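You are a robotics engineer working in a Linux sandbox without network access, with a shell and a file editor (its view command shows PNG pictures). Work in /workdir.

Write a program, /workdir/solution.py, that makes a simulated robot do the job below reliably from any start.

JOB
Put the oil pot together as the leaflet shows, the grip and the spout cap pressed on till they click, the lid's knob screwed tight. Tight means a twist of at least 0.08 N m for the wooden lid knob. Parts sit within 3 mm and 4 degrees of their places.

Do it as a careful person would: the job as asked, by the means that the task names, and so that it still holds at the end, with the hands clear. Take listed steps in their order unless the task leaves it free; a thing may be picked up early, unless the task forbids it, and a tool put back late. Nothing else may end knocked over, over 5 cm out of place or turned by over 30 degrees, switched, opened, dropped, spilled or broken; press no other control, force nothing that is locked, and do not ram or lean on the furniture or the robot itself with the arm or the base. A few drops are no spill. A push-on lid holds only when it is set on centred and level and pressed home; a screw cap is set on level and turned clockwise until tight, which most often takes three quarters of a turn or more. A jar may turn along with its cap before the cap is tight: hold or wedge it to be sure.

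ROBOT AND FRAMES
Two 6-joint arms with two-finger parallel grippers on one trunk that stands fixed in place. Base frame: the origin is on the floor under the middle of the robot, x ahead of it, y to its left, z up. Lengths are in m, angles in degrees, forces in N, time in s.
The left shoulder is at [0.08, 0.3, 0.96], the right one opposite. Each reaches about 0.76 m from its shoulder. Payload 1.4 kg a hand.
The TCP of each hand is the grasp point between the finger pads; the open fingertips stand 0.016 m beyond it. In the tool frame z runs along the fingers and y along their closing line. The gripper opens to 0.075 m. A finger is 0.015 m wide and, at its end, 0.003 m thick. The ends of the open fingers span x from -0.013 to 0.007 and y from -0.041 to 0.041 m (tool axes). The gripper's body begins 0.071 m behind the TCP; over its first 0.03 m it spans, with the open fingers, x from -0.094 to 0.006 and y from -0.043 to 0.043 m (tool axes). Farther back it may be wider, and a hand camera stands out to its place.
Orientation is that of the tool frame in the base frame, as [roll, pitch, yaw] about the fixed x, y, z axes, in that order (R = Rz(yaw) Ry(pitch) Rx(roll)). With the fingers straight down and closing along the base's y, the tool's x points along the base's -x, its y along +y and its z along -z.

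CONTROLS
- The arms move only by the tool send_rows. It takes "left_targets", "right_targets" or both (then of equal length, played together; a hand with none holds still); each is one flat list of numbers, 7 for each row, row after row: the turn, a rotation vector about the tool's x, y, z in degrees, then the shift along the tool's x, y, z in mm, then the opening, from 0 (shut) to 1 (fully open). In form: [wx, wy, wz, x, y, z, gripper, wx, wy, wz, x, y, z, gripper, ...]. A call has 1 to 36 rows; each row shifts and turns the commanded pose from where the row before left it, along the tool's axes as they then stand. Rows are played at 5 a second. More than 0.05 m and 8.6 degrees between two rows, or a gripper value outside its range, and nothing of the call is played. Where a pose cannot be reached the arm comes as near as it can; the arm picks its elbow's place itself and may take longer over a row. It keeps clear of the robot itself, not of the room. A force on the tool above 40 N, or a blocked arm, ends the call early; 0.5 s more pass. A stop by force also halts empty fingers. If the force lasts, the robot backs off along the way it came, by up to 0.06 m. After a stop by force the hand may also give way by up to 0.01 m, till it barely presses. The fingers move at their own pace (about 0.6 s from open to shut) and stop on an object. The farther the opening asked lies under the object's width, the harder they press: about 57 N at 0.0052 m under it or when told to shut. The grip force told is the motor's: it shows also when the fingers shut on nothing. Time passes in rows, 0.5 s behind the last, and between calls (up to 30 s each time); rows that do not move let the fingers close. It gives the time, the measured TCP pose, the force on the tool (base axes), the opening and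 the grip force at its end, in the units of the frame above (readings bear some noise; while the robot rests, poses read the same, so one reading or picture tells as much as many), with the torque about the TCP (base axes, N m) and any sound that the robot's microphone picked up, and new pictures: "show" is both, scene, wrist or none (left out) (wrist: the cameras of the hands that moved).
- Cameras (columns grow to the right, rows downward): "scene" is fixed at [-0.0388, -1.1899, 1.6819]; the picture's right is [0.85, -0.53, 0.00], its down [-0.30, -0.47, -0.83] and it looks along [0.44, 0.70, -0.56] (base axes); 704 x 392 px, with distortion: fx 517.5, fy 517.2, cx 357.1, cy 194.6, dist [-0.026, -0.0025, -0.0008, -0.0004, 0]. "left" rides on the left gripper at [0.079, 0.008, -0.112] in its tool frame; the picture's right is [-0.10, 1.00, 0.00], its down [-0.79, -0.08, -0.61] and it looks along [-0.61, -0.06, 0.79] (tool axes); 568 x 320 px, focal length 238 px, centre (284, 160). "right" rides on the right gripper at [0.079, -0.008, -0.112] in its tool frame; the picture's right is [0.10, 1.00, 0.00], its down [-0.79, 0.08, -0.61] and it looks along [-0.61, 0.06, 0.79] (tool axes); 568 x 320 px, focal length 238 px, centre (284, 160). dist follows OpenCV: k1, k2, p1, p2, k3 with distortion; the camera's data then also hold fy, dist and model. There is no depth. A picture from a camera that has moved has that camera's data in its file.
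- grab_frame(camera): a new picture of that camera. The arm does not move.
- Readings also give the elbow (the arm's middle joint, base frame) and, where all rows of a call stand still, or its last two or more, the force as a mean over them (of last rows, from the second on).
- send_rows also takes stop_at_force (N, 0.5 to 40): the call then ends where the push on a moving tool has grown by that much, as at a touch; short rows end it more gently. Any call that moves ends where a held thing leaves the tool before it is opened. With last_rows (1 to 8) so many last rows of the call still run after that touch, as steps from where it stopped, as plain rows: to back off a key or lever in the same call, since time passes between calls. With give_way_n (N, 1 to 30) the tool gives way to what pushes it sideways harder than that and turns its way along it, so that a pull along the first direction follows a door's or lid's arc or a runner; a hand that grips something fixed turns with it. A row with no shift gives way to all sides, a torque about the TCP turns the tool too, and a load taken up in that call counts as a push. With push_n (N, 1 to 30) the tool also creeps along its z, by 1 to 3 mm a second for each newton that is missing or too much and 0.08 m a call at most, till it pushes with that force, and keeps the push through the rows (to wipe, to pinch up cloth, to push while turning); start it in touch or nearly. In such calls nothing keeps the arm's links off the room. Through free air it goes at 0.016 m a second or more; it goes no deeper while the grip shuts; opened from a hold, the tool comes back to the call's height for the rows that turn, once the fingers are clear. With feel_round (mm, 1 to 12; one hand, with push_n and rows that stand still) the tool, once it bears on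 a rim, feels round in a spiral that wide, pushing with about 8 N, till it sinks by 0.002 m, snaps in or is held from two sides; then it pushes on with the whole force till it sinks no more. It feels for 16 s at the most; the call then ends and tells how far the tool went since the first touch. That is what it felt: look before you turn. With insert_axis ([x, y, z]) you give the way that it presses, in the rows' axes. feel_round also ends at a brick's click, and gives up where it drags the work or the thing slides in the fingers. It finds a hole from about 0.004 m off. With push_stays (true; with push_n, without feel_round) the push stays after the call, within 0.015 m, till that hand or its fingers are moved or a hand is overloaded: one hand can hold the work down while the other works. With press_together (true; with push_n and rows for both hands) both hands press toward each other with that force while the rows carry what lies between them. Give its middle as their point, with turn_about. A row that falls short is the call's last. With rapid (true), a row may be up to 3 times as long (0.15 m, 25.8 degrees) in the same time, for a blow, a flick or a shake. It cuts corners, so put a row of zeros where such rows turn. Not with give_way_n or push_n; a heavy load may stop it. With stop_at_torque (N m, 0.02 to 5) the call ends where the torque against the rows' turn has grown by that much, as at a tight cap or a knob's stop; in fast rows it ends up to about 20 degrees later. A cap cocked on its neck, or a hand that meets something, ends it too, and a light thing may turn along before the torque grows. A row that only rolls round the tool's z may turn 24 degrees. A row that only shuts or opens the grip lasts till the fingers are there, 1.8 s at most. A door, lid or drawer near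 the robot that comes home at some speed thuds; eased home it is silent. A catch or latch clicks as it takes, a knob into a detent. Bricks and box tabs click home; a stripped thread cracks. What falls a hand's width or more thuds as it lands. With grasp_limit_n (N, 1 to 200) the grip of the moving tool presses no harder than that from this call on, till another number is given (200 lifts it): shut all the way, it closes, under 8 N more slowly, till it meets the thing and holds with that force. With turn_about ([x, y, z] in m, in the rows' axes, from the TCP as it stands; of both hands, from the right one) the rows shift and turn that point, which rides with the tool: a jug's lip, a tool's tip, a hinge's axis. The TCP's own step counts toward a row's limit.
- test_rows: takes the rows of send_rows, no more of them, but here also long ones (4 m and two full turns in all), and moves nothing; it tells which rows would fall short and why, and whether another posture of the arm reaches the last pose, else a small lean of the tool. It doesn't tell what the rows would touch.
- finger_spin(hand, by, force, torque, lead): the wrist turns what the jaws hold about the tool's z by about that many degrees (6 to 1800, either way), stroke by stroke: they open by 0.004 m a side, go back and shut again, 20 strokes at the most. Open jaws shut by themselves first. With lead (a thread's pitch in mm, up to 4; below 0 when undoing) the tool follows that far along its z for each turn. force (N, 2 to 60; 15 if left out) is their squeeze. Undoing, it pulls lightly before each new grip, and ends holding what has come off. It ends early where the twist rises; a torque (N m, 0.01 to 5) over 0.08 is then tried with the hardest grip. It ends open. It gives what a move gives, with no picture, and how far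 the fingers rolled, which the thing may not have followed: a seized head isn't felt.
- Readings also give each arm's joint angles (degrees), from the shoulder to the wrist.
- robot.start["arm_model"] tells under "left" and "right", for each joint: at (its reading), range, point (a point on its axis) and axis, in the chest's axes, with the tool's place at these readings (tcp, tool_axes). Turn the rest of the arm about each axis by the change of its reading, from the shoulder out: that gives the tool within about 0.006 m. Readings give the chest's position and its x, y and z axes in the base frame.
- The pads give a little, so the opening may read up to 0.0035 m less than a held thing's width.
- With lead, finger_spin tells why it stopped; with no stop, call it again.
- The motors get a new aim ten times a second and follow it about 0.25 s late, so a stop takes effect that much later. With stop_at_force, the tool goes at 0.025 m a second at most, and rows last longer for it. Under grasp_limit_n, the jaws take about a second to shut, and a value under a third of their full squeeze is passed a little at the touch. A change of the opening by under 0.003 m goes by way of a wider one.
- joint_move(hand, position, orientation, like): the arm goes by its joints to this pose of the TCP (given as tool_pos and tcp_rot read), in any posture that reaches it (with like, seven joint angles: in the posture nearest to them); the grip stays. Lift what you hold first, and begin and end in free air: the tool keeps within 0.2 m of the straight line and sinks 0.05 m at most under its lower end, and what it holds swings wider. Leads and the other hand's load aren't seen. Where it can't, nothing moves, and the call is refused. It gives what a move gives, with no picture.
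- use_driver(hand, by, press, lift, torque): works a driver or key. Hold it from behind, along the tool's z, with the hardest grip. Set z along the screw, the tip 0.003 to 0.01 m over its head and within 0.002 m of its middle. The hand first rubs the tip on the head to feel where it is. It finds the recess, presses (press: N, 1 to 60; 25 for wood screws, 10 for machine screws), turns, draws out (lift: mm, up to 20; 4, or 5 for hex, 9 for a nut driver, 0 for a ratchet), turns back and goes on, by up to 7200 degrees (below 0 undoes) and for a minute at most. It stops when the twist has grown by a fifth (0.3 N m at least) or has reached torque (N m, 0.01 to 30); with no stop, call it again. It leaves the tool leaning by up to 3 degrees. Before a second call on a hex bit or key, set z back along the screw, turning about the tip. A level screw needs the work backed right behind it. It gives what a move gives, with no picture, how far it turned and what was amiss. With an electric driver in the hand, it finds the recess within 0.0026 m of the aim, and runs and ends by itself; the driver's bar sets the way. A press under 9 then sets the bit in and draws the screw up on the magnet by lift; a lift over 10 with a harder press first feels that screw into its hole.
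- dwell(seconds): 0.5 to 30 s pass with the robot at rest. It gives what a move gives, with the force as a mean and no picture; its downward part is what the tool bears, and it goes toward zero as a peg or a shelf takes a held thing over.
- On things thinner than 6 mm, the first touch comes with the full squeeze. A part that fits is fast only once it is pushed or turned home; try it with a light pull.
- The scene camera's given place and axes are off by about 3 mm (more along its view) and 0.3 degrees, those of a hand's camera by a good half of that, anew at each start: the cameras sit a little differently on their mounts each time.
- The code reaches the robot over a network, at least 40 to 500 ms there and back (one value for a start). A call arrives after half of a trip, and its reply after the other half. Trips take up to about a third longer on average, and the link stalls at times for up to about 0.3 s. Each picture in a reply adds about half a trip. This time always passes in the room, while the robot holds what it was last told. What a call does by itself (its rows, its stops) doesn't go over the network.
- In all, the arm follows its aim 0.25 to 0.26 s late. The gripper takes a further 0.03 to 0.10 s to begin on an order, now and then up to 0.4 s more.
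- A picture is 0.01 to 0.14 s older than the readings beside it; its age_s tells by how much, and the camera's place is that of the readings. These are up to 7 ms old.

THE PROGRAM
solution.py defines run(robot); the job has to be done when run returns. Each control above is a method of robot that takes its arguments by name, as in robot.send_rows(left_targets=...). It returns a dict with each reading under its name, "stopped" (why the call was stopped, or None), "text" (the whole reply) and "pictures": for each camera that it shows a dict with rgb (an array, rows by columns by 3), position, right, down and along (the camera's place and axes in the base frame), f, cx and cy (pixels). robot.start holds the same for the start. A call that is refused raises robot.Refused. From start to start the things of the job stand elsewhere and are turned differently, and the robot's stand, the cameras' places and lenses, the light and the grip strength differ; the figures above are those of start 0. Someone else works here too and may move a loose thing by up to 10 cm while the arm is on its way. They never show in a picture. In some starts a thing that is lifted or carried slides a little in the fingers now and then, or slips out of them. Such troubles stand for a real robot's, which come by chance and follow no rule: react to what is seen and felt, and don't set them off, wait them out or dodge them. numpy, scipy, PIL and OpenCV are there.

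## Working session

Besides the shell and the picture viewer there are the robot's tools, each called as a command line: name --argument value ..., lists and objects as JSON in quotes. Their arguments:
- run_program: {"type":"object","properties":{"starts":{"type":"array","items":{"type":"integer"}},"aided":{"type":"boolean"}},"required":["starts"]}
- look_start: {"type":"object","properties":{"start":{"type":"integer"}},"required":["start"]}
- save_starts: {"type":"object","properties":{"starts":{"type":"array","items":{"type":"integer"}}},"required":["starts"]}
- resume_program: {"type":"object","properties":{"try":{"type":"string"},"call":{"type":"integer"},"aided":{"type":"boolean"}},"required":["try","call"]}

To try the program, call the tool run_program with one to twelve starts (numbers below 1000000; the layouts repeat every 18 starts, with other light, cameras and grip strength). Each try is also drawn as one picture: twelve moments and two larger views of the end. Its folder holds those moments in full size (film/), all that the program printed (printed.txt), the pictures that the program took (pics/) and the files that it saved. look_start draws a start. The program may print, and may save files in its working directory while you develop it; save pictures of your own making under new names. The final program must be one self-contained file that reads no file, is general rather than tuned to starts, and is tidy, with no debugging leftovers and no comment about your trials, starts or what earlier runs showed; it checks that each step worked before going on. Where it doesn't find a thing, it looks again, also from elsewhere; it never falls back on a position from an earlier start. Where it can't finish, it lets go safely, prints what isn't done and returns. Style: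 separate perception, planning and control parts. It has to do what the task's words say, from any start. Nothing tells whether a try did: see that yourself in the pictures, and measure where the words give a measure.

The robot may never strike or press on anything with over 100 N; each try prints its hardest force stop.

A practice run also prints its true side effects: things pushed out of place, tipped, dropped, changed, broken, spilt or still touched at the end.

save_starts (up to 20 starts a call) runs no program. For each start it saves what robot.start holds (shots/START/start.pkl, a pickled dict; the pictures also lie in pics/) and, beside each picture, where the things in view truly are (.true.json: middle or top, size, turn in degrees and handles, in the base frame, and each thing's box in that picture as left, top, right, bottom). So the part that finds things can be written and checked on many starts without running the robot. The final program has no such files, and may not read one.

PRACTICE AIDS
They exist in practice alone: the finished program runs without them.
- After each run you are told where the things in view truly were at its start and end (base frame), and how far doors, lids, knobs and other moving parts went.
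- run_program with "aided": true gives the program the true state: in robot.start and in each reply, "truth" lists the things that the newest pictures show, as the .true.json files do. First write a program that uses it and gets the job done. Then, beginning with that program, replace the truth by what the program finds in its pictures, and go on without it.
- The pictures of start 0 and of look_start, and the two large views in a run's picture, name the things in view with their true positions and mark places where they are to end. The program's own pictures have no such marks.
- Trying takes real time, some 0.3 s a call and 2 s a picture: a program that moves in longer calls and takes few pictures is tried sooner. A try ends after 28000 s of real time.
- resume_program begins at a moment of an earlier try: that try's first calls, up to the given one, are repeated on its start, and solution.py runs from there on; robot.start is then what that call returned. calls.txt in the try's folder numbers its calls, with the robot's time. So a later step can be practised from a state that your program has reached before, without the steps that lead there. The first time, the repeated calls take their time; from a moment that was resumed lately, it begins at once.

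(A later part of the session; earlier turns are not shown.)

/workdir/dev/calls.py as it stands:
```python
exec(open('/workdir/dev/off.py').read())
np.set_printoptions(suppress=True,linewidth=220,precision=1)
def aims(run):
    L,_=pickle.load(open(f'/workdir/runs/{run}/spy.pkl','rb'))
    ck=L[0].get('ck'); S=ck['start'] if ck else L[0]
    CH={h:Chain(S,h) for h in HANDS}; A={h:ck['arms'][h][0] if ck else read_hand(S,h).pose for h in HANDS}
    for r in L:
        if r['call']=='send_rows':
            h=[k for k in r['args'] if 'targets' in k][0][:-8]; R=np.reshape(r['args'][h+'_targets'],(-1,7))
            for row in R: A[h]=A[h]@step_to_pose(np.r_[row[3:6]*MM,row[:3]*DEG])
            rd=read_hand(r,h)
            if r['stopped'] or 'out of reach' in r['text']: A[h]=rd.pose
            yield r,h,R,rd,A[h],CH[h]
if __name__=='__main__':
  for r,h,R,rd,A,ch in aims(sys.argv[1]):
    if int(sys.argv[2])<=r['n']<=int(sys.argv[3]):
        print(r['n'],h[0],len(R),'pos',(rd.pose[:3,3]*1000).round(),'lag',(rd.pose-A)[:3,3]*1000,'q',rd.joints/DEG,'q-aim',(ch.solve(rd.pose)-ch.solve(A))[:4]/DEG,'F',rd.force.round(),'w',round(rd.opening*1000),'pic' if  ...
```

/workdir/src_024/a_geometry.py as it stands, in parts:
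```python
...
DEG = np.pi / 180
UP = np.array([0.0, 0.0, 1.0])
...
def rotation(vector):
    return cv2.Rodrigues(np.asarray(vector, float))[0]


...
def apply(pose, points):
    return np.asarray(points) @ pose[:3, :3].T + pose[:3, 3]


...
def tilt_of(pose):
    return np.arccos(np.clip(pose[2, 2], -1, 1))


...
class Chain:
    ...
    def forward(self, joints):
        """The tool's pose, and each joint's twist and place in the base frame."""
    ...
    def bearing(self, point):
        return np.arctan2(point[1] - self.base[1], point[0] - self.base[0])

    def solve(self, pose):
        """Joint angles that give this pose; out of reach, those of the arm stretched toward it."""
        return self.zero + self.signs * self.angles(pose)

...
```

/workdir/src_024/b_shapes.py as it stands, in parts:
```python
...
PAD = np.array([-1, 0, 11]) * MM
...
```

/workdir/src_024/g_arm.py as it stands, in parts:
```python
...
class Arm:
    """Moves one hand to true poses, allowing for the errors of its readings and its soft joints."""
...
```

```bash
cd /workdir && cat dev/spy.py && cat dev/strokes.py && cat mk.sh && ls && ls tries 2>/dev/null | tail -30; cat dev/resume.txt
```

```text
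import pickle, os, time, traceback
np.set_printoptions(suppress=True,linewidth=220,precision=1)
U=spread(1,1,1,1)
TN={'pot':'oil pot','cup':'filter cup','lid':'oil pot lid','strainer':'mesh strainer','cartridge':'charcoal cartridge','grip':'wooden grip','knob':'wooden lid knob','cap':'spout cap'}
MID={'pot':[7,0,50],'strainer':[0,-13.5,12.3],'cup':[0,0,39],'lid':[0,0,17.4],'cartridge':[0,0,21],'grip':[0,0,33],'knob':[0,0,13],'cap':[0,0,9]}
LASTSTEP=99; TRACE=[None]; T0=time.time()
def say(*a):
    if TRACE[0] is None: TRACE[0]=open('trace.txt','w')
    print(f'[{SPY.n} {SPY.t:.0f}s {time.time()-T0:.0f}r]',*a,file=TRACE[0],flush=True)
class Spy:
    def __init__(s): s.n=0; s.log=[]; s.truth={}; s.pics=[]; s.last=None; s.t=0; s.quiet=0; s.viewn=[]
    def see(s,r):
        for th in r.get('truth') or []: s.truth[th['name']]=th
    def __getattr__(s,k):
        f=getattr(s.robot,k)
        if k in('start','Refused'): return f
        def call(**kw):
            r=f(**kw); s.n+=1; s.see(r); s.last=r
            s.log.append(dict(r,call=k,args=kw,n=s.n))
            odd=[l for l in r['text'].split('\n') if l.strip() and not l.startswith(('time_s','left_','right_','chest','truth','stops so far','head pan','left joints allow','right joints allow'))]
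            if k!='grab_frame' and (r['stopped'] or (odd and 'show' not in kw) or 'heard' in r['text']): say('  TEXT',{a:b for a,b in kw.items() if 'targets' not in a},' | '.join(odd)[:400])
            if r.get('time_s'): s.t=r['time_s']
            return r
        return call
SPY=Spy()
def tdiff(scene,n):
    th=SPY.truth.get(TN[n])
    if th is None or n not in scene.local: return ''
    T=scene.pose(n); return f"err{(apply(T,np.array(MID[n])*MM)-th['centre'])*1000} tilt {tilt_of(T)/DEG:.1f}/{th['tilt']}"+(f" yaw {wrapped(yaw_of(T)-th['yaw']*DEG)/DEG:.1f}" if n in('pot','strainer') else '')
def tpose(n):
    th=SPY.truth.get(TN[n]); return th and upright(th['centre'],th['yaw']*DEG)@frame(-np.array(MID[n])*MM)
def tmis(n):
    if tpose(n) is None or tpose('pot') is None: return ''
    m=pose_to_step(inverse(tpose('pot')@frame(foot_on_pot(n)))@tpose(n))/U
    return f"TRUE{m[:3]} t{SPY.truth[TN[n]]['tilt']}"+(f" y{m[5]:.0f}" if n=='strainer' else '')
def wrap(cls,name,after=None,before=None):
    f=getattr(cls,name)
    def g(self,*a,**k):
        if before: before(self,*a,**k)
        r=f(self,*a,**k)
        if after: after(self,r,*a,**k)
        return r
    setattr(cls,name,g)
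NOTES=[]; LAST={}
_cs=colour_share
def colour_share(*a): LAST['col']=_cs(*a); return LAST['col']
_ip=is_plain
def is_plain(*a): LAST['plain']=np.array(a[:2],float); return _ip(*a)
wrap(Scene,'fit',lambda self,r,*a:LAST.update(fit=r))
wrap(Scene,'sightings',lambda self,r,*a:LAST.update(sight=r))
def _b(self,*a): self.surprise=-1
def _a(self,r,view,name,*a):
    f=LAST['fit']
    if f and not SPY.quiet: NOTES.append(f"{name[:4]}{'+' if r else '?' if r is None else '-'}%.2f/%d/%.1f/%.1f/%.0f"%(f.share,f.count,*LAST['col'],self.surprise))
wrap(Scene,'confirm',_a,_b)
wrap(Scene,'add_view',lambda self,r,*a:SPY.viewn.append(SPY.n))
def keep(self,view):
    st=self.setting(view); i=self.views.index(view)
    SPY.pics.append(dict(n=SPY.viewn[i],i=i,cam=view.camera,P={n:self.in_view(view,n)[0] for n in self.local},arms=(st[0][0].planes,st[0][0].first,st[0][1])))
def _a(self,r,view):
    say('look',self.views.index(view),view.camera,' '.join(NOTES).replace('0.','.')); NOTES.clear(); keep(self,view)
wrap(Scene,'study',_a)
wrap(Scene,'search',lambda self,r,view,name,*a:(LAST.get('sight') or a[1:]==(180,)) and say('  search',self.views.index(view),name,r,[(round(float(s),2),(p[:2,3]*1000).round().tolist(),round(tilt_of(p)/DEG)) for s,p in LAST.get('sight',[])[:2]],tdiff(self,name)),lambda *a:LAST.pop('sight',0))
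wrap(Scene,'find_turn',lambda self,r,name,v:say('  turn',name,r,len(v),LAST['plain'],tdiff(self,name)))
def _b(self,name,v): SPY.quiet=1; LAST['plain']=None
def _a(self,r,name,v): SPY.quiet=0; say('  lie',name,r,len(v),LAST['plain'],tdiff(self,name))
wrap(Scene,'find_lie',_a,_b)
wrap(Scene,'lose',None,lambda self,name:say('LOST',name,self.pose(name)[:3,3]*1000,'by',self.carrier[name]))
wrap(Arm,'settle',lambda self,r,goal,*a,**k:say('  settle',self.hand,self.error(goal)/U))
wrap(Arm,'set_fingers',lambda self,r,o,**k:say('  fingers',self.hand,round(o*1000,1),'->',round(self.reading.opening*1000,1),SPY.last[self.hand+'_gripper_force']))
wrap(Arm,'travel',lambda self,r,goal,*a:say('  travel',self.hand,goal[:3,3]*1000,'q',(self.reading.joints/DEG).round(),'err',self.error(goal)/U))
wrap(Arm,'back_off',lambda self,r:say('  backoff',self.hand,self.pose[:3,3]*1000))
SINK=[]
def _st(self): return '%.1f,%.1f,%.1f L%.0f F%.0f'%(*(-self.error(SINK[0])[:3]*1000),self.lag[2]*1000,self.reading.force[2])
wrap(Arm,'move',lambda self,r,*a,**k:SINK and SINK.append(_st(self)))
def _a(self,r,*a,**k): say('  sink',round(r*1000,1),' | '.join(SINK[1:][-9:])); del SINK[1:]
def _b(self,goal,*a,**k): SINK[:]=[goal]
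wrap(Arm,'sink',_a,_b)
wrap(Job,'press_on',lambda self,*a:say('  press',' | '.join(SINK[1:])))
def stack(sc,*names):
    for n in names: n in sc.local and say('   SITS',n,sc.misfit(n)/U,tmis(n))
wrap(Job,'take',lambda self,r,name:say('took',name,self.scene.carrier[name],'lean',round(180-tilt_of(self.scene.local[name])/DEG),tdiff(self.scene,name)))
wrap(Job,'line_up',lambda self,r,name,stop:say('lined',name,tdiff(self.scene,name),'pot',tdiff(self.scene,'pot'),r[1]))
wrap(Job,'put_on',lambda self,r,name,stop:(say('PUT',name,'pot',SPY.truth.get(TN['pot'],{}).get('centre'),SPY.truth.get(TN['pot'],{}).get('yaw')),stack(self.scene,name)))
wrap(Job,'put_down',lambda self,r,name,pose:say('PUTDOWN',name,pose[:3,3]*1000,tdiff(self.scene,name)))
wrap(Job,'slide',lambda self,r,name:say('SLID',r,name,self.scene.pose(name)[:3,3]*1000),lambda self,name:(checkpoint(self,'slide'),say('SLIDE',name,self.scene.pose(name)[:3,3]*1000)))
wrap(Job,'push_tab',lambda self,r:say('PUSHED',r))
wrap(Lookout,'inspect_top',lambda self,r:stack(self.scene,'strainer'))
wrap(Lookout,'inspect',lambda self,r,name,*a:(say('inspected',name,len(r)),stack(self.scene,*[n for n in('cup','strainer','lid',name)[:3+(name not in LOOSE)] if self.scene.root(n)=='pot'])))
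wrap(Lookout,'seek',lambda self,r,name:say('found',name,tdiff(self.scene,name)),lambda self,name:say('SEEK',name))
REL=[None,0]
def _rel():
    t=SPY.truth
    if TN['knob'] not in t or TN['lid'] not in t: return ''
    rel=t[TN['knob']]['yaw']-t[TN['lid']]['yaw']
    if REL[0] is not None: REL[1]+=wrapped((rel-REL[0]+40)*DEG)/DEG-40
    REL[0]=rel; return f"REL {REL[1]:.0f} lidyaw {t[TN['lid']]['yaw']} knobz {t[TN['knob']]['foot_top_z'][0]-t[TN['lid']]['foot_top_z'][0]:.3f} t{t[TN['knob']]['tilt']}"
wrap(Arm,'twist',lambda self,r,axis,angle,shift,*a,**k:say('  twist',round(angle/DEG),'stop',r,'shift',shift[:2]*1000),lambda self,axis,*a,**k:say('  before',_rel(),'lid',self.scene.misfit('lid')[:2]*1000,tmis('lid'),'str',tmis('strainer'),'cup',tmis('cup'),'inhand',apply(inverse(self.pose),axis)*1000))
wrap(Job,'recover',lambda self,r:checkpoint(self,'rec'),lambda self:say('SETBACK',traceback.format_exc().strip().split('\n')[-1][:200]))
OPS=[]; DEPTH=[0]
def record(name):
    f=getattr(Scene,name)
    def g(self,*a):
        if not DEPTH[0]:
            b=[('view',self.views.index(x)) if isinstance(x,View) else ('views',[self.views.index(v) for v in x]) if isinstance(x,list) else ('reply',SPY.n) if isinstance(x,dict) else x for x in a]
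            OPS.append((name,b,SPY.n,dict(self.unsure)))
        DEPTH[0]+=1
        try: return f(self,*a)
        finally: DEPTH[0]-=1
    setattr(Scene,name,g)
for _n in 'note add_view find_board study search_missing make_sure search search_seat pick_up slacken loosen place leave_on_board stir lose disbelieve leave_on_pot leave_shifted doubt find_turn'.split():
    if hasattr(Scene,_n): record(_n)
SK=('mean','covariance','local','carrier','board','unsure','doubts','dropped','mishaps')
def checkpoint(job,tag):
    sc=job.scene
    pickle.dump(dict(n=SPY.n,start={k:v for k,v in job.first.items() if k!='pictures'},scene={k:getattr(sc,k) for k in SK},readings={h:tuple(sc.readings[h]) for h in HANDS},arms={h:(a.aim,a.opening) for h,a in job.arms.items()},step=job.step,slides=job.slides,screwed=job.screwed,truth=SPY.truth),open(f'ck_{SPY.n}.pkl','wb')); say('CHECKPOINT',tag)
def restore(job,ck):
    for k,v in ck['scene'].items(): setattr(job.scene,k,v)
    for h,a in job.arms.items(): a.aim,a.opening=ck['arms'][h]
    job.scene.readings={h:Reading(*ck['readings'][h]) for h in HANDS}
    job.scene.unsure={n:0 for n in job.scene.unsure}; job.slides=ck['slides']; job.screwed=ck['screwed']; job.first=ck['start']; SPY.n=ck['n']; SPY.truth.update(ck['truth']); job.skip=ck['step']
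_attempt=Job.attempt
def attempt(self,step):
    self.step+=1
    if self.step<self.skip or self.step>LASTSTEP: return True
    if self.step==1: [say(n,tdiff(self.scene,n)) for n in SHAPES]
    if self.step: checkpoint(self,f'step {self.step}')
    return _attempt(self,step)
Job.attempt=attempt
def run(robot):
    SPY.robot=robot; SPY.see(robot.start); SPY.log.append(dict(robot.start,call='start',n=0))
    if robot.start.get('time_s',1)>0:
        ck=pickle.load(open(open('/workdir/dev/resume.txt').read().strip(),'rb')); SPY.start=ck['start']; job=Job(SPY); restore(job,ck); SPY.log[0]['ck']=ck
    else:
        job=Job(SPY); job.first=robot.start; job.skip=0
    job.step=-1; SPY.job=job
    try:
        job.run(); SPY.grab_frame(camera='scene'); say('END'); stack(job.scene,*SEATS); say(_rel())
    except Exception: traceback.print_exc(); say(traceback.format_exc())
    pickle.dump((SPY.log,SPY.pics),open('spy.pkl','wb')); pickle.dump(OPS,open('ops.pkl','wb'))
exec(open('/workdir/dev/calls.py').read().split("if __name__")[0])
import re
def th(r,n): return next((t for t in r.get('truth') or [] if t['name']==n),None)
def axis(t): return np.array(t['centre'])-rotation(UP*t['yaw']*DEG)@[.007,0,0]
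for run in sys.argv[1:]:
    tw=[(int(m[1]),int(m[2]),m[3]=='True') for m in re.finditer(r'\[(\d+) .*twist (\d+) stop (\w+)',open(f'/workdir/runs/{run}/trace.txt').read())]
    C={r['n']:(r,h,rd,A,ch) for r,h,R,rd,A,ch in aims(run)}; out={0:[],1:[]}
    for n,ang,stop in tw:
        k=max(i for i in range(n-4,n) if i in C and C[i][0].get('pictures'))
        if stop: continue
        row=[]
        for i in (k+1,k+2):
            r,h,rd,A,ch=C[i]; Rm=rotation(-UP*ch.bearing(rd.pose[:3,3]))
            p0,p1,l=th(C[k][0],'oil pot'),th(r,'oil pot'),th(r,'oil pot lid')
            if not(p0 and p1 and l): break
            row+=[*(-Rm@rd.force),*(Rm@(np.array(l['centre'])-axis(p1)))[:2]*1000]
        else: out[ang<30].append(row+[*(Rm@(axis(p1)-axis(p0)))[:2]*1000,p1['yaw']-p0['yaw'] if abs(p1['yaw']-p0['yaw'])<90 else 0])
    for k in out:
        if out[k]: m=np.mean(out[k],0); print(run[4:],h[0],(7,13)[k],len(out[k]),'press F',m[:3],'lid',m[3:5],'end F',m[5:8],'lid',m[8:10],'pot',m[10:])
#!/bin/sh
cd /workdir; cat src/[a-z]_*.py > solution.py; [ $# -eq 0 ] && sed -i 's/self\.surprise/surprise/' solution.py
for f in "$@"; do cat dev/$f.py >> solution.py; done; python -m py_compile solution.py
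__pycache__
dev
mk.sh
mont.py
pics
runs
shots
solution.py
src
src_018
src_022
src_024
src_old1
src_old2
src_old3
src_pre
start0
/workdir/runs/009_start1/ck_knob_over.pkl
```

```bash
cd /workdir && export OMP_NUM_THREADS=1 && ls runs | tail -40 | tr '\n' ' '; python dev/strokes.py $(ls runs | grep -E '^02[25]_') 2>&1 | cut -c1-220; df -h /workdir | tail -1
```

```text
018_start3 018_start4 018_start5 018_start6 018_start7 022_start100 022_start105 022_start107 022_start108 022_start109 022_start120 022_start132 022_start135 022_start147 022_start152 022_start5 022_start6 023_start122 023_start132 023_start148 023_start150 023_start24 023_start42 024_start200 024_start201 024_start202 024_start203 024_start204 024_start205 024_start206 024_start207 024_start208 024_start209 024_start210 024_start211 025_start202 025_start206 025_start208 025_start209 025_start210 start100 r 7 11 press F [ 2.7 -0.2 -6.4] lid [3.1 2. ] end F [ 9.3  1.6 -3.7] lid [4.4 1.3] pot [ 0.4 -0.1 -0.1]
start100 r 13 1 press F [  3.    0.6 -12.6] lid [3.7 1.5] end F [  7.3   0.2 -11.4] lid [4.8 1. ] pot [ 0.7  1.9 -1. ]
start105 r 7 10 press F [ 2.3 -0.2 -7. ] lid [0.1 2.4] end F [ 4.2 -0.  -5. ] lid [2.7 1.4] pot [ 0.2 -0.1  0. ]
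start105 r 13 1 press F [  6.7   0.6 -11.3] lid [1.6 2.6] end F [ 7.5  0.3 -9.8] lid [3.2 1.6] pot [ 0.1 -0.1 -1. ]
start107 r 7 9 press F [-2.  -0.3 -7. ] lid [-2.5  1.2] end F [ 0.3 -0.7 -6. ] lid [-1.4  1.2] pot [-0.  -0.1 -0.1]
start107 r 13 1 press F [ -2.7   0.3 -13.4] lid [-2.  -1.6] end F [ -1.   -0.2 -12.6] lid [0.3 0.6] pot [0.5 0.9 0. ]
start108 r 7 9 press F [ 0.2 -0.1 -6.5] lid [-0.4  2.5] end F [ 7.6 -0.1 -3.5] lid [3.2 1.6] pot [ 0.1 -0.1  0. ]
start108 r 13 1 press F [  4.5  -0.3 -12.3] lid [0.3 3.8] end F [  7.3  -0.9 -10.9] lid [3.1 2.1] pot [ 1.  -0.3  0. ]
start109 l 7 10 press F [-2.9  0.3 -8.2] lid [1.9 2.3] end F [ 7.2  1.8 -3.1] lid [4.3 1.4] pot [ 0.1 -0.1  0. ]
start109 l 13 1 press F [  8.5  -0.8 -12.1] lid [4.1 2.7] end F [  7.1   1.  -10.1] lid [4.1 2.6] pot [0.8 0.5 0. ]
start120 r 7 10 press F [ 3.3 -0.1 -5.8] lid [-0.4  1.6] end F [ 3.1  0.2 -5.4] lid [2.2 0.6] pot [ 0.1 -0.  -0.1]
start120 r 13 1 press F [ -0.5   0.3 -13.7] lid [0.2 3.2] end F [10.3 -0.2 -8.6] lid [3.  1.9] pot [0. 0. 0.]
start135 l 7 8 press F [ 3.4  0.5 -4.6] lid [-0.6  2.4] end F [ 3.9  0.2 -4.2] lid [-0.2  2.8] pot [-0.1  0.1  0. ]
start135 l 13 1 press F [ -1.2   0.2 -13.5] lid [-0.9  4.3] end F [ -2.4  -0.2 -14.1] lid [-1.7  3.7] pot [0.8 0.6 0. ]
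start147 r 7 11 press F [-0.5  0.2 -7.2] lid [2.  1.2] end F [ 7.   1.4 -3.6] lid [3.5 0.6] pot [ 0.1 -0.1  0. ]
start147 r 13 1 press F [  4.5   0.5 -14.6] lid [4.2 0.4] end F [  8.5   0.6 -10.2] lid [4.7 1.2] pot [0. 0. 0.]
start152 r 7 9 press F [ 1.8 -0.3 -6.4] lid [-1.5  2.6] end F [ 7.9  0.9 -3.1] lid [2.7 1.3] pot [ 0.1 -0.1 -0.1]
start152 r 13 1 press F [  2.8  -0.1 -12.7] lid [-1.3  2.6] end F [ -0.6   0.4 -13.1] lid [2.5 1.2] pot [0. 0. 0.]
start5 r 7 9 press F [ 0.9 -0.4 -7.3] lid [0.  1.3] end F [ 3.4 -0.5 -5.4] lid [3. 0.] pot [ 0.  -0.  -0.1]
start5 r 13 1 press F [ -2.9   0.1 -16.3] lid [2.8 0.6] end F [  1.2   0.4 -12.6] lid [3.6 0.1] pot [ 0.8 -0.5  0. ]
start6 r 7 11 press F [ 4.1 -0.4 -5.2] lid [3.5 1.7] end F [10.6  1.8 -2.3] lid [4.2 1.6] pot [ 0.2 -0.1 -0.1]
start6 r 13 1 press F [ 10.8   0.4 -10.7] lid [5.6 1.9] end F [  3.8   1.3 -11.9] lid [5.7 1.9] pot [0.5 0.9 0. ]
start202 r 7 9 press F [-0.6 -0.3 -6.5] lid [-0.4  2.9] end F [ 6.   0.3 -3.2] lid [2.8 1.7] pot [ 0.2 -0.1 -0.1]
start202 r 13 1 press F [11.2 -0.9 -9.6] lid [-1.6  1.2] end F [  6.7   0.7 -12.1] lid [2.4 0.3] pot [0.4 0.9 0. ]
start206 r 7 9 press F [-2.5  0.3 -8.6] lid [0.1 1.7] end F [ 4.8  0.6 -4.7] lid [1.6 1.3] pot [ 0.1 -0.  -0.1]
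start206 r 13 1 press F [  1.4  -0.8 -15.2] lid [-2.2  3. ] end F [ -1.5  -0.5 -15.8] lid [2.5 1.2] pot [0. 0. 0.]
start209 l 7 9 press F [ 5.   0.1 -6.3] lid [2.6 3.4] end F [ 7.5  1.7 -4.6] lid [4.2 2.5] pot [ 0.4  0.1 -0.2]
start209 l 13 8 press F [  9.1   0.2 -12.4] lid [4.6 2.3] end F [  7.2   0.2 -11.2] lid [4.5 1.8] pot [ 1.6  2.4 -2.2]
start210 r 7 10 press F [ 3.7 -0.3 -5.1] lid [0.3 1.8] end F [ 3.   0.5 -4.1] lid [2.8 1.2] pot [ 0.2 -0.1  0. ]
start210 r 13 1 press F [ -1.3   0.7 -17.4] lid [0.3 3.1] end F [  2.    0.6 -12.8] lid [3.1 1.9] pot [0. 0. 0.]
/dev/vda        252G  6.5G   75G   8% /
```

```bash
cd /workdir && sed -n 1,175p src/a_geometry.py
```

```text
"""Assemble the strainer oil pot in the leaflet's order.

Geometry:   rigid transforms, the arms' kinematics and the shapes of the parts.
Perception: fits the shapes to picture edges; one filter holds the parts' poses and the arms' errors.
Planning:   chooses hands, grasps and paths that are in reach and clear of things.
Control:    moves the hands, and carries out and checks the steps of the job.
"""
import contextlib
import copy
import functools
import itertools
import re
from collections import namedtuple

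import cv2
import numpy as np
from scipy.ndimage import gaussian_filter1d, maximum_filter1d
from scipy.spatial import ConvexHull, cKDTree
from scipy.spatial.transform import Rotation

# ======================================================================================
# Geometry
# ======================================================================================

MM = 0.001
DEG = np.pi / 180
UP = np.array([0.0, 0.0, 1.0])
HANDS = ("left", "right")
FULL_OPENING = 0.075
BOARD_TOP = 0.788
COUNTER_TOP = 0.780

# What the job allows and asks.
ALLOWED_SHIFT = 3 * MM
ALLOWED_TURN = 4 * DEG
TIGHT_TWIST = 0.08


def skew(v):
    return np.array([[0.0, -v[2], v[1]], [v[2], 0.0, -v[0]], [-v[1], v[0], 0.0]])


def rotation(vector):
    return cv2.Rodrigues(np.asarray(vector, float))[0]


def rotation_vector(matrix):
    return Rotation.from_matrix(matrix).as_rotvec()


def frame(position=(0.0, 0.0, 0.0), axes=np.eye(3)):
    pose = np.eye(4)
    pose[:3, :3], pose[:3, 3] = axes, position
    return pose


def upright(position, yaw=0.0):
    return frame(position, rotation(UP * yaw))


def inverse(pose):
    return frame(-pose[:3, :3].T @ pose[:3, 3], pose[:3, :3].T)


def apply(pose, points):
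    return np.asarray(points) @ pose[:3, :3].T + pose[:3, 3]


def step_to_pose(step):
    return frame(step[:3], rotation(step[3:]))


def pose_to_step(pose):
    return np.r_[pose[:3, 3], rotation_vector(pose[:3, :3])]


def adjoint(pose):
    """Carries a small shift and turn from the pose's own axes to those of its parent."""
    axes = pose[:3, :3]
    return np.block([[axes, skew(pose[:3, 3]) @ axes], [np.zeros((3, 3)), axes]])


def shifted(pose, shift):
    return frame(pose[:3, 3] + shift, pose[:3, :3])


def raised(pose, height):
    return shifted(pose, UP * height)


def turned(pose, centre, angle):
    """The pose turned about the upright axis through the centre."""
    return upright(centre, angle) @ shifted(pose, -centre)


def yaw_of(pose):
    return np.arctan2(pose[1, 0] - pose[0, 1], pose[0, 0] + pose[1, 1])


def tilt_of(pose):
    return np.arccos(np.clip(pose[2, 2], -1, 1))


def wrapped(angle):
    return (angle + np.pi) % (2 * np.pi) - np.pi


def length(vectors):
    return np.linalg.norm(vectors, axis=-1)


def other_hand(hand):
    return HANDS[1 - HANDS.index(hand)]


class Chain:
    """Forward and inverse kinematics of one arm, from the model that the robot gives."""

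    JOINTS = [0, 1, 3, 4, 5, 6]

    def __init__(self, start, hand):
        model = start["arm_model"][hand]
        chest = frame(start["chest position"], np.transpose(start["chest axes"]))
        self.home = np.radians(model["at"])[self.JOINTS]
        self.limits = np.radians(model["range"])[self.JOINTS]
        self.limits[2, 0] = 24 * DEG  # the elbow stays short of straight
        self.points = apply(chest, model["point"])[self.JOINTS]
        axes = np.array(model["axis"])[self.JOINTS] @ chest[:3, :3].T
        self.axes = axes / length(axes)[:, None]
        self.tool = step_to_pose(pose_to_step(chest @ frame(model["tcp"], np.transpose(model["tool_axes"]))))
        self.base = self.points[0]
        wrist = self.points[5] + self.axes[5] * (self.axes[5] @ (self.points[4] - self.points[5]))
        self.wrist = apply(inverse(self.tool), wrist)
        self.links = length(np.diff([*self.points[1:4], wrist], axis=0))
        self.signs = np.sign(self.angles(self.forward(self.home + 0.05)[0]) - self.angles(self.tool))
        self.zero = self.home - self.signs * self.angles(self.tool)

    def forward(self, joints):
        """The tool's pose, and each joint's twist and place in the base frame."""
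        turn, shift = np.eye(3), np.zeros(3)
        points, axes = np.empty((6, 3)), np.empty((6, 3))
        for i in range(6):
            points[i], axes[i] = turn @ self.points[i] + shift, turn @ self.axes[i]
            turn = turn @ rotation(self.axes[i] * (joints[i] - self.home[i]))
            shift = points[i] - turn @ self.points[i]
        return frame(shift, turn) @ self.tool, np.vstack([np.cross(points, axes).T, axes.T]), points

    def bearing(self, point):
        return np.arctan2(point[1] - self.base[1], point[0] - self.base[0])

    def solve(self, pose):
        """Joint angles that give this pose; out of reach, those of the arm stretched toward it."""
        return self.zero + self.signs * self.angles(pose)

    def angles(self, pose):
        upper, fore, last = self.links
        wrist, shoulder = apply(pose, self.wrist) - self.base, self.points[1] - self.base
        bearing = np.arctan2(wrist[1], wrist[0])
        out, side, up = rotation(-UP * bearing) @ pose[:3, :3]
        pitch = np.arctan2(-up[2], out[2])
        hinge = -np.sin(pitch) * out - np.cos(pitch) * up
        ahead = length(wrist[:2]) - length(shoulder[:2]) - last * np.cos(pitch)
        above = wrist[2] - shoulder[2] + last * np.sin(pitch)
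        bend = np.arccos(np.clip((ahead ** 2 + above ** 2 - upper ** 2 - fore ** 2) / (2 * upper * fore), -1, 1))
        stoop = np.arctan2(ahead, above) - np.arctan2(fore * np.sin(bend), upper + fore * np.cos(bend))
        return np.array([bearing, stoop, bend, pitch - stoop - bend, np.arcsin(np.clip(side[2], -1, 1)),
                         np.arctan2(hinge[1], hinge[0])])

    def room(self, joints):
        """How far the joints are from their nearest limit."""
        return min((joints - self.limits[:, 0]).min(), (self.limits[:, 1] - joints).min())


BOARD, RED, WOOD, CREAM, STEEL, BLACK, HOLE, ROOM = range(8)
```

```bash
cd /workdir && export OMP_NUM_THREADS=1 && grep -E "before|twist|CHECKP|SETBACK" runs/025_start209/trace.txt | sed -n '/step 8/,$p' | cut -c1-215 | sed 's/knobz/kz/; s/ cup TRUE.*inhand/ ih/; s/str TRUE\[[^]]*\]/str/' | awk '/before/{b=$0;next} /twist/{sub(/^.*twist/,"twist"); print b, $0; next} {print}' | sed 's/  */ /g' | head -50; cat dev/calls.py
```

```text
[373 672s 972r] CHECKPOINT step 8
[390 695s 1004r] before REL 0 lidyaw -109.0 kz 0.028 t0 lid [-0.3 0.9] TRUE[-1. 0. 0.2] t0 str t0 y1 ih [12.2 0.5 20. ] twist 96 stop False shift [-0.9 -0.7]
[399 714s 1063r] before REL -91 lidyaw -113.0 kz 0.028 t0 lid [-3. 1.3] TRUE[-4. 1. 0.2] t0 str t0 y-1 ih [10. 0.4 24.2] twist 96 stop False shift [-1.7 -5. ]
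[407 734s 1130r] before REL -185 lidyaw -113.0 kz 0.028 t0 lid [-3.2 0.4] TRUE[-4. -1. 0.2] t0 str t0 y-1 ih [12. 0.4 21.5] twist 96 stop False shift [ 0.1 -5. ]
[416 752s 1184r] before REL -278 lidyaw -114.0 kz 0.027 t0 lid [-3.5 -0.4] TRUE[-4. -1.2 1.2] t0 str t0 y-1 ih [ 6.8 0.4 20.7] twist 96 stop False shift [ 1.4 -5. ]
[424 770s 1247r] before REL -372 lidyaw -115.0 kz 0.027 t0 lid [-4.4 -0.7] TRUE[-5. -1.2 1.2] t0 str t0 y-1 ih [12.6 1. 22.8] twist 96 stop False shift [ 2.5 -5. ]
[433 789s 1305r] before REL -465 lidyaw -117.0 kz 0.027 t0 lid [-3.9 -1.5] TRUE[-4. -2.2 0.2] t0 str t0 y-2 ih [13.7 0.6 22.5] twist 96 stop True shift [ 3.7 -5. ]
[440 799s 1331r] before REL -478 lidyaw -117.0 kz 0.027 t0 lid [-3.5 -0.3] TRUE[-3. -0.2 0.2] t0 str t0 y-1 ih [ 9.5 0.2 22.5] twist 26 stop False shift [ 1.1 -5. ]
[449 814s 1380r] before REL -501 lidyaw -118.0 kz 0.027 t0 lid [-4.5 2.2] TRUE[-5.1 1.4 0.2] t0 str t0 y-1 ih [11. 0.5 24.9] twist 20 stop False shift [-3.8 -5. ]
[457 830s 1431r] before REL -518 lidyaw -119.0 kz 0.027 t0 lid [-5.6 1.4] TRUE[-4. 0.2 1.2] t0 str t0 y-1 ih [ 9.7 0.4 22.6] twist 96 stop True shift [-2. -5.]
[465 840s 1459r] before REL -530 lidyaw -119.0 kz 0.027 t0 lid [-4.5 1.3] TRUE[-3.1 1.3 0.2] t0 str t0 y-1 ih [11.4 0.5 20.9] twist 26 stop False shift [-1.9 -5. ]
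[474 856s 1512r] before REL -554 lidyaw -120.0 kz 0.027 t0 lid [-5.5 2.6] TRUE[-4.1 1. 1.2] t0 str t0 y0 ih [10.7 0.4 23.6] twist 20 stop False shift [-4.5 -5. ]
[482 872s 1573r] before REL -569 lidyaw -124.0 kz 0.026 t0 lid [-7.4 2.7] TRUE[-4.3 1.4 0.2] t0 str t0 y-1 ih [ 9.4 0.5 24.3] twist 96 stop True shift [-4.6 -5. ]
[489 881s 1598r] before REL -582 lidyaw -124.0 kz 0.026 t0 lid [-5.1 3.1] TRUE[-2.5 2.5 0.2] t0 str t0 y0 ih [10.9 0.4 20.5] twist 26 stop False shift [-5. -5.]
[498 896s 1650r] before REL -607 lidyaw -125.0 kz 0.026 t0 lid [-5.9 4.2] TRUE[-3.7 3.4 0.2] t0 str t0 y0 ih [10.6 0.5 23.8] twist 20 stop False shift [-5. -5.]
[507 913s 1711r] before REL -626 lidyaw -126.0 kz 0.026 t0 lid [-6.4 2.5] TRUE[-3.4 1. 0.2] t0 str t0 y0 ih [10.3 0.2 24.2] twist 96 stop False shift [-4. -5.]
[517 933s 1775r] before REL -721 lidyaw -127.0 kz 0.026 t0 lid [-6.4 0.4] TRUE[-3. -0.9 1.2] t0 str t0 y0 ih [ 8.4 0.2 22.6] twist 96 stop False shift [ 0.2 -5. ]
[526 953s 1843r] before REL -816 lidyaw -127.0 kz 0.026 t0 lid [-7.5 0.3] TRUE[-3.8 -2.1 1.2] t0 str t0 y1 ih [13.3 0.6 24.8] twist 96 stop False shift [ 0.4 -5. ]
[536 974s 1918r] before REL -911 lidyaw -127.0 kz 0.026 t0 lid [-7.1 -0.9] TRUE[-3.8 -2.1 1.2] t0 str t0 y1 ih [ 6.8 -0.1 20. ] twist 96 stop False shift [ 2.3 -5. ]
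[544 992s 1992r] before REL -1004 lidyaw -128.0 kz 0.025 t0 lid [-7.7 -0.8] TRUE[-4.7 -2.5 0.2] t0 str t0 y2 ih [12.9 0.9 23.2] twist 96 stop True shift [ 2.8 -5. ]
[552 1002s 2024r] before REL -1011 lidyaw -128.0 kz 0.025 t0 lid [-6.8 -0.8] TRUE[-4.7 -2.5 1.2] t0 str t0 y2 ih [12.5 0. 23.2] twist 26 stop False shift [ 2.8 -5. ]
[563 1021s 2086r] SETBACK <run_path>.Setback: the fingers missed the knob
[563 1021s 2086r] CHECKPOINT rec
[581 1050s 2121r] before REL -1040 lidyaw -130.0 kz 0.025 t0 lid [-5.3 0.9] TRUE[-3.7 1.1 0.2] t0 str t0 y3 ih [13.8 -0.3 21.8] twist 96 stop True shift [-0.7 -5. ]
[589 1062s 2153r] before REL -1059 lidyaw -131.0 kz 0.025 t0 lid [-6.9 -0.3] TRUE[-1.5 0.7 1.2] t0 str t0 y3 ih [12.6 -0.1 25.1] twist 26 stop False shift [ 0.6 -5. ]
[597 1076s 2206r] before REL -1075 lidyaw -137.0 kz 0.025 t0 lid [-3.1 4.3] TRUE[1. 4.1 1.2] t0 str t0 y3 ih [ 7.5 -0.3 27.6] twist 20 stop True shift [-5. -5.]
[602 1087s 2232r] CHECKPOINT step 9
[611 1110s 2255r] CHECKPOINT slide
[636 1163s 2315r] CHECKPOINT step 10
exec(open('/workdir/dev/off.py').read())
np.set_printoptions(suppress=True,linewidth=220,precision=1)
def aims(run):
    L,_=pickle.load(open(f'/workdir/runs/{run}/spy.pkl','rb'))
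    ck=L[0].get('ck'); S=ck['start'] if ck else L[0]
    CH={h:Chain(S,h) for h in HANDS}; A={h:ck['arms'][h][0] if ck else read_hand(S,h).pose for h in HANDS}
    for r in L:
        if r['call']=='send_rows':
            h=[k for k in r['args'] if 'targets' in k][0][:-8]; R=np.reshape(r['args'][h+'_targets'],(-1,7))
            for row in R: A[h]=A[h]@step_to_pose(np.r_[row[3:6]*MM,row[:3]*DEG])
            rd=read_hand(r,h)
            if r['stopped'] or 'out of reach' in r['text']: A[h]=rd.pose
            yield r,h,R,rd,A[h],CH[h]
if __name__=='__main__':
  for r,h,R,rd,A,ch in aims(sys.argv[1]):
    if int(sys.argv[2])<=r['n']<=int(sys.argv[3]):
        print(r['n'],h[0],len(R),'pos',(rd.pose[:3,3]*1000).round(),'lag',(rd.pose-A)[:3,3]*1000,'q',rd.joints/DEG,'q-aim',(ch.solve(rd.pose)-ch.solve(A))[:4]/DEG,'F',rd.force.round(),'w',round(rd.opening*1000),'pic' if r.get('pictures') else '',(r['stopped'] or '')[:60])
```

```bash
cd /workdir && export OMP_NUM_THREADS=1 && cat > dev/torq.py <<'EOF'
exec(open('/workdir/dev/calls.py').read().split("if __name__")[0])
np.set_printoptions(precision=2)
def th(r,n): return next((t for t in r.get('truth') or [] if t['name']==n),None)
def axis(t): return np.array(t['centre'])-rotation(UP*t['yaw']*DEG)@[.007,0,0]
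p0=None
for r,h,R,rd,A,ch in aims(sys.argv[1]):
    if int(sys.argv[2])<=r['n']<=int(sys.argv[3]):
        q=ch.solve(rd.pose); tau=(ch.solve(A)-q)*Arm.STIFFNESS
        tool,tw,_=ch.forward(q); p=apply(tool,PAD); b=ch.bearing(p); Rm=rotation(-UP*b)
        lev=lambda f: tw.T@np.r_[f,np.cross(p,f)]
        P,l=th(r,'oil pot'),th(r,'oil pot lid')
        if p0 is None and P: p0=axis(P); print('down',lev(-UP),'out',lev(Rm[0]),'ccw',lev(Rm[1]),'lean',180-tilt_of(tool)/DEG)
        print(r['n'],len(R),'q',(q/DEG).round(),'tau',tau,'w',round(rd.opening*1000),*(['pot',(Rm@(axis(P)-p0)*1000).round(),P['yaw'],'t',P['tilt'],'lid',(Rm@(l['centre']-axis(P))*1000)[:2].round()] if P and l else []),(r['stopped'] or '')[:30])
EOF
python dev/torq.py 025_start209 414 484
```

```text
down [0.   0.56 0.37 0.12 0.07 0.  ] out [ 0.    0.   -0.19 -0.2   0.03 -0.03] ccw [ 0.58 -0.    0.03  0.03 -0.17  0.03] lean 51.05662183206206
414 1 q [ 25.  44.  56.  42.  53. -44.] tau [-0.54 -0.12 -0.69  0.23  0.03 -0.04] w 50 pot [0. 0. 0.] -91.0 t 0 lid [3. 4.] 
415 2 q [ 25.  44.  57.  41.  53. -44.] tau [-0.41  0.09 -1.66  0.46  0.01 -0.04] w 32 pot [0. 0. 0.] -91.0 t 0 lid [1. 4.] 
416 1 q [ 25.  44.  57.  41.  53. -44.] tau [-0.41  0.09 -1.66  0.46  0.01 -0.04] w 32 pot [0. 0. 0.] -91.0 t 0 lid [1. 4.] 
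417 5 q [ 25.  45.  57.  40.  52. -44.] tau [-0.1   3.23  1.97  1.52  0.49 -0.01] w 32 pot [0. 0. 0.] -91.0 t 0 lid [3. 4.] 
418 20 q [ 43.  45.  56.  42. 131.  45.] tau [-0.59  3.27  2.06  1.82 -0.45  0.18] w 32 pot [0. 0. 0.] -91.0 t 0 lid [4. 4.] 
419 4 q [ 43.  45.  56.  42. 132.  45.] tau [-0.28  0.63 -0.1   0.27 -0.15  0.02] w 32 pot [0. 0. 0.] -91.0 t 0 lid [4. 4.] 
420 2 q [ 43.  45.  56.  42. 132.  45.] tau [-0.26  0.69 -0.2   0.32 -0.12  0.01] w 50 pot [0. 0. 0.] -91.0 t 0 lid [4. 4.] 
421 14 q [ 25.  43.  58.  40.  53. -44.] tau [-0.72  0.8  -2.1   1.01 -0.03 -0.12] w 50 pot [0. 0. 0.] -91.0 t 0 lid [3. 4.] 
422 1 q [ 25.  44.  57.  41.  53. -44.] tau [-0.52  0.8  -2.32  1.06  0.01 -0.12] w 50 pot [0. 0. 0.] -91.0 t 0 lid [3. 4.] 
423 2 q [ 25.  44.  57.  41.  53. -45.] tau [-0.58  0.57 -1.46  0.82  0.01 -0.03] w 32 pot [0. 0. 0.] -91.0 t 0 lid [2. 5.] 
424 1 q [ 25.  44.  57.  41.  53. -45.] tau [-0.58  0.57 -1.46  0.82  0.01 -0.03] w 32 pot [0. 0. 0.] -91.0 t 0 lid [2. 5.] 
425 5 q [ 25.  44.  57.  40.  53. -44.] tau [-0.29  3.88  1.4   1.42  0.38 -0.07] w 32 pot [0. 0. 0.] -91.0 t 0 lid [2. 5.] 
426 20 q [ 43.  45.  56.  41. 132.  44.] tau [-0.62  4.39 -0.08  2.74 -0.47  0.26] w 32 pot [1. 1. 0.] -91.0 t 0 lid [4. 2.] 
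427 4 q [ 43.  44.  56.  41. 132.  43.] tau [-0.29  1.08 -0.77  0.56 -0.11  0.07] w 32 pot [1. 1. 0.] -91.0 t 0 lid [4. 2.] 
428 2 q [ 43.  44.  56.  41. 132.  43.] tau [-0.25  0.93 -0.57  0.47 -0.07  0.06] w 49 pot [1. 1. 0.] -91.0 t 0 lid [4. 2.] 
429 14 q [ 25.  43.  58.  40.  53. -44.] tau [-0.71  1.   -1.98  0.88 -0.03 -0.1 ] w 49 pot [1. 1. 0.] -91.0 t 0 lid [3. 3.] 
430 1 q [ 25.  43.  58.  40.  53. -44.] tau [-0.63  1.28 -3.24  1.43 -0.   -0.11] w 49 pot [1. 1. 0.] -91.0 t 0 lid [3. 3.] 
431 1 q [ 25.  44.  57.  41.  53. -44.] tau [-0.67  1.41 -2.82  1.16  0.01 -0.14] w 49 pot [1. 1. 0.] -91.0 t 0 lid [3. 3.] 
432 2 q [ 25.  44.  56.  42.  53. -44.] tau [-0.62  0.49 -1.14  0.54  0.   -0.11] w 33 pot [1. 1. 0.] -91.0 t 0 lid [0. 5.] 
433 1 q [ 25.  44.  56.  42.  53. -44.] tau [-0.62  0.49 -1.14  0.54  0.   -0.11] w 33 pot [1. 1. 0.] -91.0 t 0 lid [0. 5.] 
434 5 q [ 25.  44.  57.  40.  53. -43.] tau [-0.23  4.14  0.68  2.04  0.41 -0.15] w 33 pot [1. 1. 0.] -91.0 t 0 lid [1. 4.] 
435 20 q [ 27.  36.  71.  25.  61. -30.] tau [0. 0. 0. 0. 0. 0.] w 33 pot [1. 1. 0.] -91.0 t 0 lid [2. 3.] stopped in row 4 (right hand):
436 2 q [ 27.  36.  71.  25.  61. -30.] tau [-0.07 -0.08  0.08 -0.11 -0.03 -0.01] w 50 pot [1. 1. 0.] -91.0 t 0 lid [2. 3.] 
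437 4 q [ 31.  31.  81.  15.  81. -10.] tau [ 0.16 -1.63  1.25 -0.79  0.05  0.03] w 50 pot [1. 1. 0.] -91.0 t 0 lid [2. 3.] 
438 1 q [ 31.  31.  82.  15.  81. -10.] tau [ 0.18 -1.78  1.69 -1.06  0.11  0.05] w 50 pot [1. 1. 0.] -91.0 t 0 lid [2. 3.] 
439 2 q [ 31.  30.  82.  14.  81. -10.] tau [ 0.2  -1.32  0.5  -0.46  0.07  0.02] w 33 pot [1. 1. 0.] -91.0 t 0 lid [2. 3.] 
440 1 q [ 31.  30.  82.  14.  81. -10.] tau [ 0.2  -1.32  0.5  -0.46  0.07  0.02] w 33 pot [1. 1. 0.] -91.0 t 0 lid [2. 3.] 
441 10 q [31. 31. 83. 12. 81. -9.] tau [-0.03  6.43  4.44  3.33  0.08  0.06] w 33 pot [1. 1. 0.] -91.0 t 0 lid [4. 3.] 
442 14 q [ 37.  31.  83.  12. 103.  10.] tau [-0.21  6.07  4.68  3.67 -0.11  0.26] w 33 pot [1. 2. 0.] -93.0 t 0 lid [4. 3.] 
443 9 q [ 37.  31.  82.  13. 104.  10.] tau [ 0.02  0.4   1.33 -0.43 -0.05  0.07] w 33 pot [1. 2. 0.] -93.0 t 0 lid [4. 3.] 
444 2 q [ 37.  31.  82.  13. 103.  10.] tau [ 0.   -0.17  0.98 -0.22  0.    0.03] w 50 pot [1. 2. 0.] -93.0 t 0 lid [4. 3.] 
445 4 q [32. 31. 82. 14. 84. -7.] tau [-0.01 -1.08  0.39 -0.18  0.06 -0.06] w 50 pot [1. 2. 0.] -93.0 t 0 lid [4. 3.] 
446 1 q [32. 31. 82. 14. 84. -8.] tau [ 0.07 -1.86  0.98 -0.62  0.07 -0.07] w 50 pot [1. 2. 0.] -93.0 t 0 lid [4. 3.] 
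447 1 q [32. 30. 82. 14. 84. -8.] tau [-0.04 -1.92  1.45 -0.66  0.06 -0.05] w 50 pot [1. 2. 0.] -93.0 t 0 lid [4. 3.] 
448 2 q [32. 30. 82. 14. 84. -8.] tau [-0.06 -1.9   1.37 -0.69  0.03 -0.04] w 33 pot [1. 2. 0.] -93.0 t 0 lid [4. 3.] 
449 1 q [32. 30. 82. 14. 84. -8.] tau [-0.06 -1.89  1.42 -0.72  0.03 -0.04] w 33 pot [1. 2. 0.] -93.0 t 0 lid [4. 3.] 
450 10 q [32. 31. 83. 13. 84. -8.] tau [-0.05  6.61  4.62  2.91  0.1   0.11] w 32 pot [2. 2. 0.] -93.0 t 0 lid [4. 2.] 
451 14 q [ 37.  30.  84.  11. 101.   8.] tau [-0.17  5.88  4.68  4.18 -0.1   0.23] w 32 pot [3. 3. 0.] -94.0 t 0 lid [4. 2.] 
452 9 q [ 36.  30.  83.  12. 102.   8.] tau [ 0.25  0.6   1.29 -0.36 -0.07  0.04] w 32 pot [3. 3. 0.] -94.0 t 0 lid [4. 2.] 
453 2 q [ 37.  30.  83.  12. 102.   8.] tau [ 0.07  0.46  1.21 -0.32 -0.05  0.03] w 49 pot [3. 3. 0.] -94.0 t 0 lid [4. 2.] 
454 9 q [ 25.  45.  54.  42.  53. -44.] tau [-0.24 -0.75  1.01 -0.39  0.01 -0.04] w 49 pot [2. 3. 0.] -94.0 t 0 lid [4. 2.] 
455 1 q [ 25.  45.  55.  42.  53. -44.] tau [-0.22 -1.29  1.65 -0.61  0.02 -0.05] w 49 pot [2. 3. 0.] -94.0 t 0 lid [4. 2.] 
456 2 q [ 25.  45.  55.  42.  53. -44.] tau [-0.05 -1.29  1.58 -0.62  0.03 -0.03] w 33 pot [2. 3. 0.] -94.0 t 0 lid [3. 3.] 
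457 1 q [ 25.  45.  55.  42.  53. -44.] tau [-0.14 -1.18  1.48 -0.59  0.02 -0.03] w 33 pot [2. 3. 0.] -94.0 t 0 lid [3. 3.] 
458 5 q [ 25.  46.  53.  43.  53. -44.] tau [0.06 2.49 4.24 0.36 0.39 0.02] w 33 pot [2. 3. 0.] -94.0 t 0 lid [4. 3.] 
459 20 q [ 26.  37.  69.  27.  60. -31.] tau [0. 0. 0. 0. 0. 0.] w 33 pot [2. 3. 0.] -94.0 t 0 lid [3. 3.] stopped in row 4 (right hand):
460 2 q [ 26.  37.  69.  27.  60. -31.] tau [-0.02 -0.   -0.03  0.09 -0.07 -0.06] w 50 pot [2. 3. 0.] -94.0 t 0 lid [3. 2.] 
461 5 q [ 31.  33.  79.  16.  81. -10.] tau [ 0.13 -2.31  1.86 -0.74 -0.02  0.  ] w 50 pot [2. 3. 0.] -94.0 t 0 lid [3. 2.] 
462 1 q [ 32.  32.  80.  15.  81. -10.] tau [-0.01 -2.06  1.29 -0.45 -0.04 -0.01] w 50 pot [2. 3. 0.] -94.0 t 0 lid [3. 2.] 
463 1 q [ 32.  31.  81.  14.  82. -10.] tau [-0.26 -2.    0.81 -0.11 -0.1  -0.05] w 50 pot [3. 3. 0.] -94.0 t 0 lid [3. 2.] 
464 2 q [ 32.  31.  81.  14.  82. -10.] tau [-0.28 -2.07  0.92 -0.19 -0.11 -0.05] w 33 pot [3. 3. 0.] -94.0 t 0 lid [3. 2.] 
465 1 q [ 32.  31.  81.  14.  82. -10.] tau [-0.28 -2.07  0.92 -0.19 -0.11 -0.05] w 33 pot [3. 3. 0.] -94.0 t 0 lid [3. 2.] 
466 10 q [32. 32. 81. 13. 82. -9.] tau [0.16 6.43 4.46 3.16 0.06 0.07] w 33 pot [3. 3. 0.] -94.0 t 0 lid [4. 2.] 
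467 14 q [ 37.  32.  81.  13. 105.  11.] tau [-0.24  5.67  5.18  3.65 -0.27  0.17] w 33 pot [3. 4. 0.] -94.0 t 0 lid [5. 1.] 
468 9 q [ 37.  32.  81.  13. 105.  11.] tau [-0.1   0.73  0.94 -0.23 -0.12 -0.01] w 33 pot [4. 3. 0.] -94.0 t 0 lid [3. 3.] 
469 2 q [ 37.  32.  80.  14. 106.  11.] tau [-0.17 -0.23  1.32 -0.33 -0.14 -0.05] w 50 pot [4. 3. 0.] -95.0 t 0 lid [3. 3.] 
470 5 q [32. 32. 81. 14. 85. -7.] tau [-0.4  -1.55  0.02  0.29 -0.12 -0.11] w 50 pot [4. 3. 0.] -95.0 t 0 lid [3. 3.] 
471 1 q [32. 31. 81. 14. 85. -7.] tau [-0.52 -1.86  0.24 -0.03 -0.15 -0.15] w 50 pot [4. 3. 0.] -95.0 t 0 lid [3. 3.] 
472 1 q [32. 31. 81. 14. 84. -8.] tau [-0.41 -1.93  0.66 -0.09 -0.13 -0.09] w 50 pot [4. 3. 0.] -95.0 t 0 lid [3. 3.] 
473 2 q [32. 31. 81. 14. 84. -8.] tau [-0.44 -2.02  0.57 -0.08 -0.1  -0.07] w 33 pot [4. 3. 0.] -95.0 t 0 lid [3. 3.] 
474 1 q [32. 31. 81. 14. 84. -8.] tau [-0.44 -2.02  0.57 -0.08 -0.1  -0.07] w 33 pot [4. 3. 0.] -95.0 t 0 lid [3. 3.] 
475 10 q [32. 32. 81. 13. 84. -7.] tau [-0.3   6.51  4.8   2.82  0.04  0.06] w 33 pot [4. 3. 0.] -95.0 t 0 lid [5. 3.] 
476 14 q [ 37.  31.  83.  11. 101.   8.] tau [-0.26  5.48  5.14  4.28 -0.13  0.18] w 33 pot [6. 7. 0.] -98.0 t 0 lid [4. 2.] 
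477 9 q [ 37.  31.  82.  11. 102.   8.] tau [-0.22  0.51  0.9  -0.1  -0.14 -0.01] w 33 pot [6. 7. 0.] -98.0 t 0 lid [5. 2.] 
478 2 q [ 37.  31.  82.  12. 102.   8.] tau [-0.22  0.08  1.18 -0.25 -0.15 -0.02] w 50 pot [6. 7. 0.] -98.0 t 0 lid [5. 2.] 
479 9 q [ 26.  46.  54.  41.  54. -43.] tau [-0.52 -0.32 -0.28  0.5  -0.16 -0.17] w 50 pot [6. 7. 0.] -98.0 t 0 lid [5. 2.] 
480 1 q [ 25.  46.  53.  42.  53. -44.] tau [-0.33 -1.2   1.1  -0.08 -0.11 -0.11] w 50 pot [6. 7. 0.] -98.0 t 0 lid [5. 2.] 
481 2 q [ 25.  46.  53.  42.  53. -44.] tau [-0.5  -1.16  1.21 -0.05 -0.13 -0.11] w 32 pot [6. 7. 0.] -98.0 t 0 lid [4. 2.] 
482 1 q [ 25.  46.  53.  42.  53. -44.] tau [-0.5  -1.16  1.21 -0.05 -0.13 -0.11] w 32 pot [6. 7. 0.] -98.0 t 0 lid [4. 2.] 
483 5 q [ 25.  46.  54.  42.  53. -43.] tau [ 0.07  3.79  1.62  1.4   0.39 -0.05] w 32 pot [6. 7. 0.] -98.0 t 0 lid [4. 2.] 
484 20 q [ 27.  38.  69.  27.  61. -30.] tau [0. 0. 0. 0. 0. 0.] w 32 pot [6. 7. 0.] -99.0 t 0 lid [4. 2.] stopped in row 4 (right hand):
```

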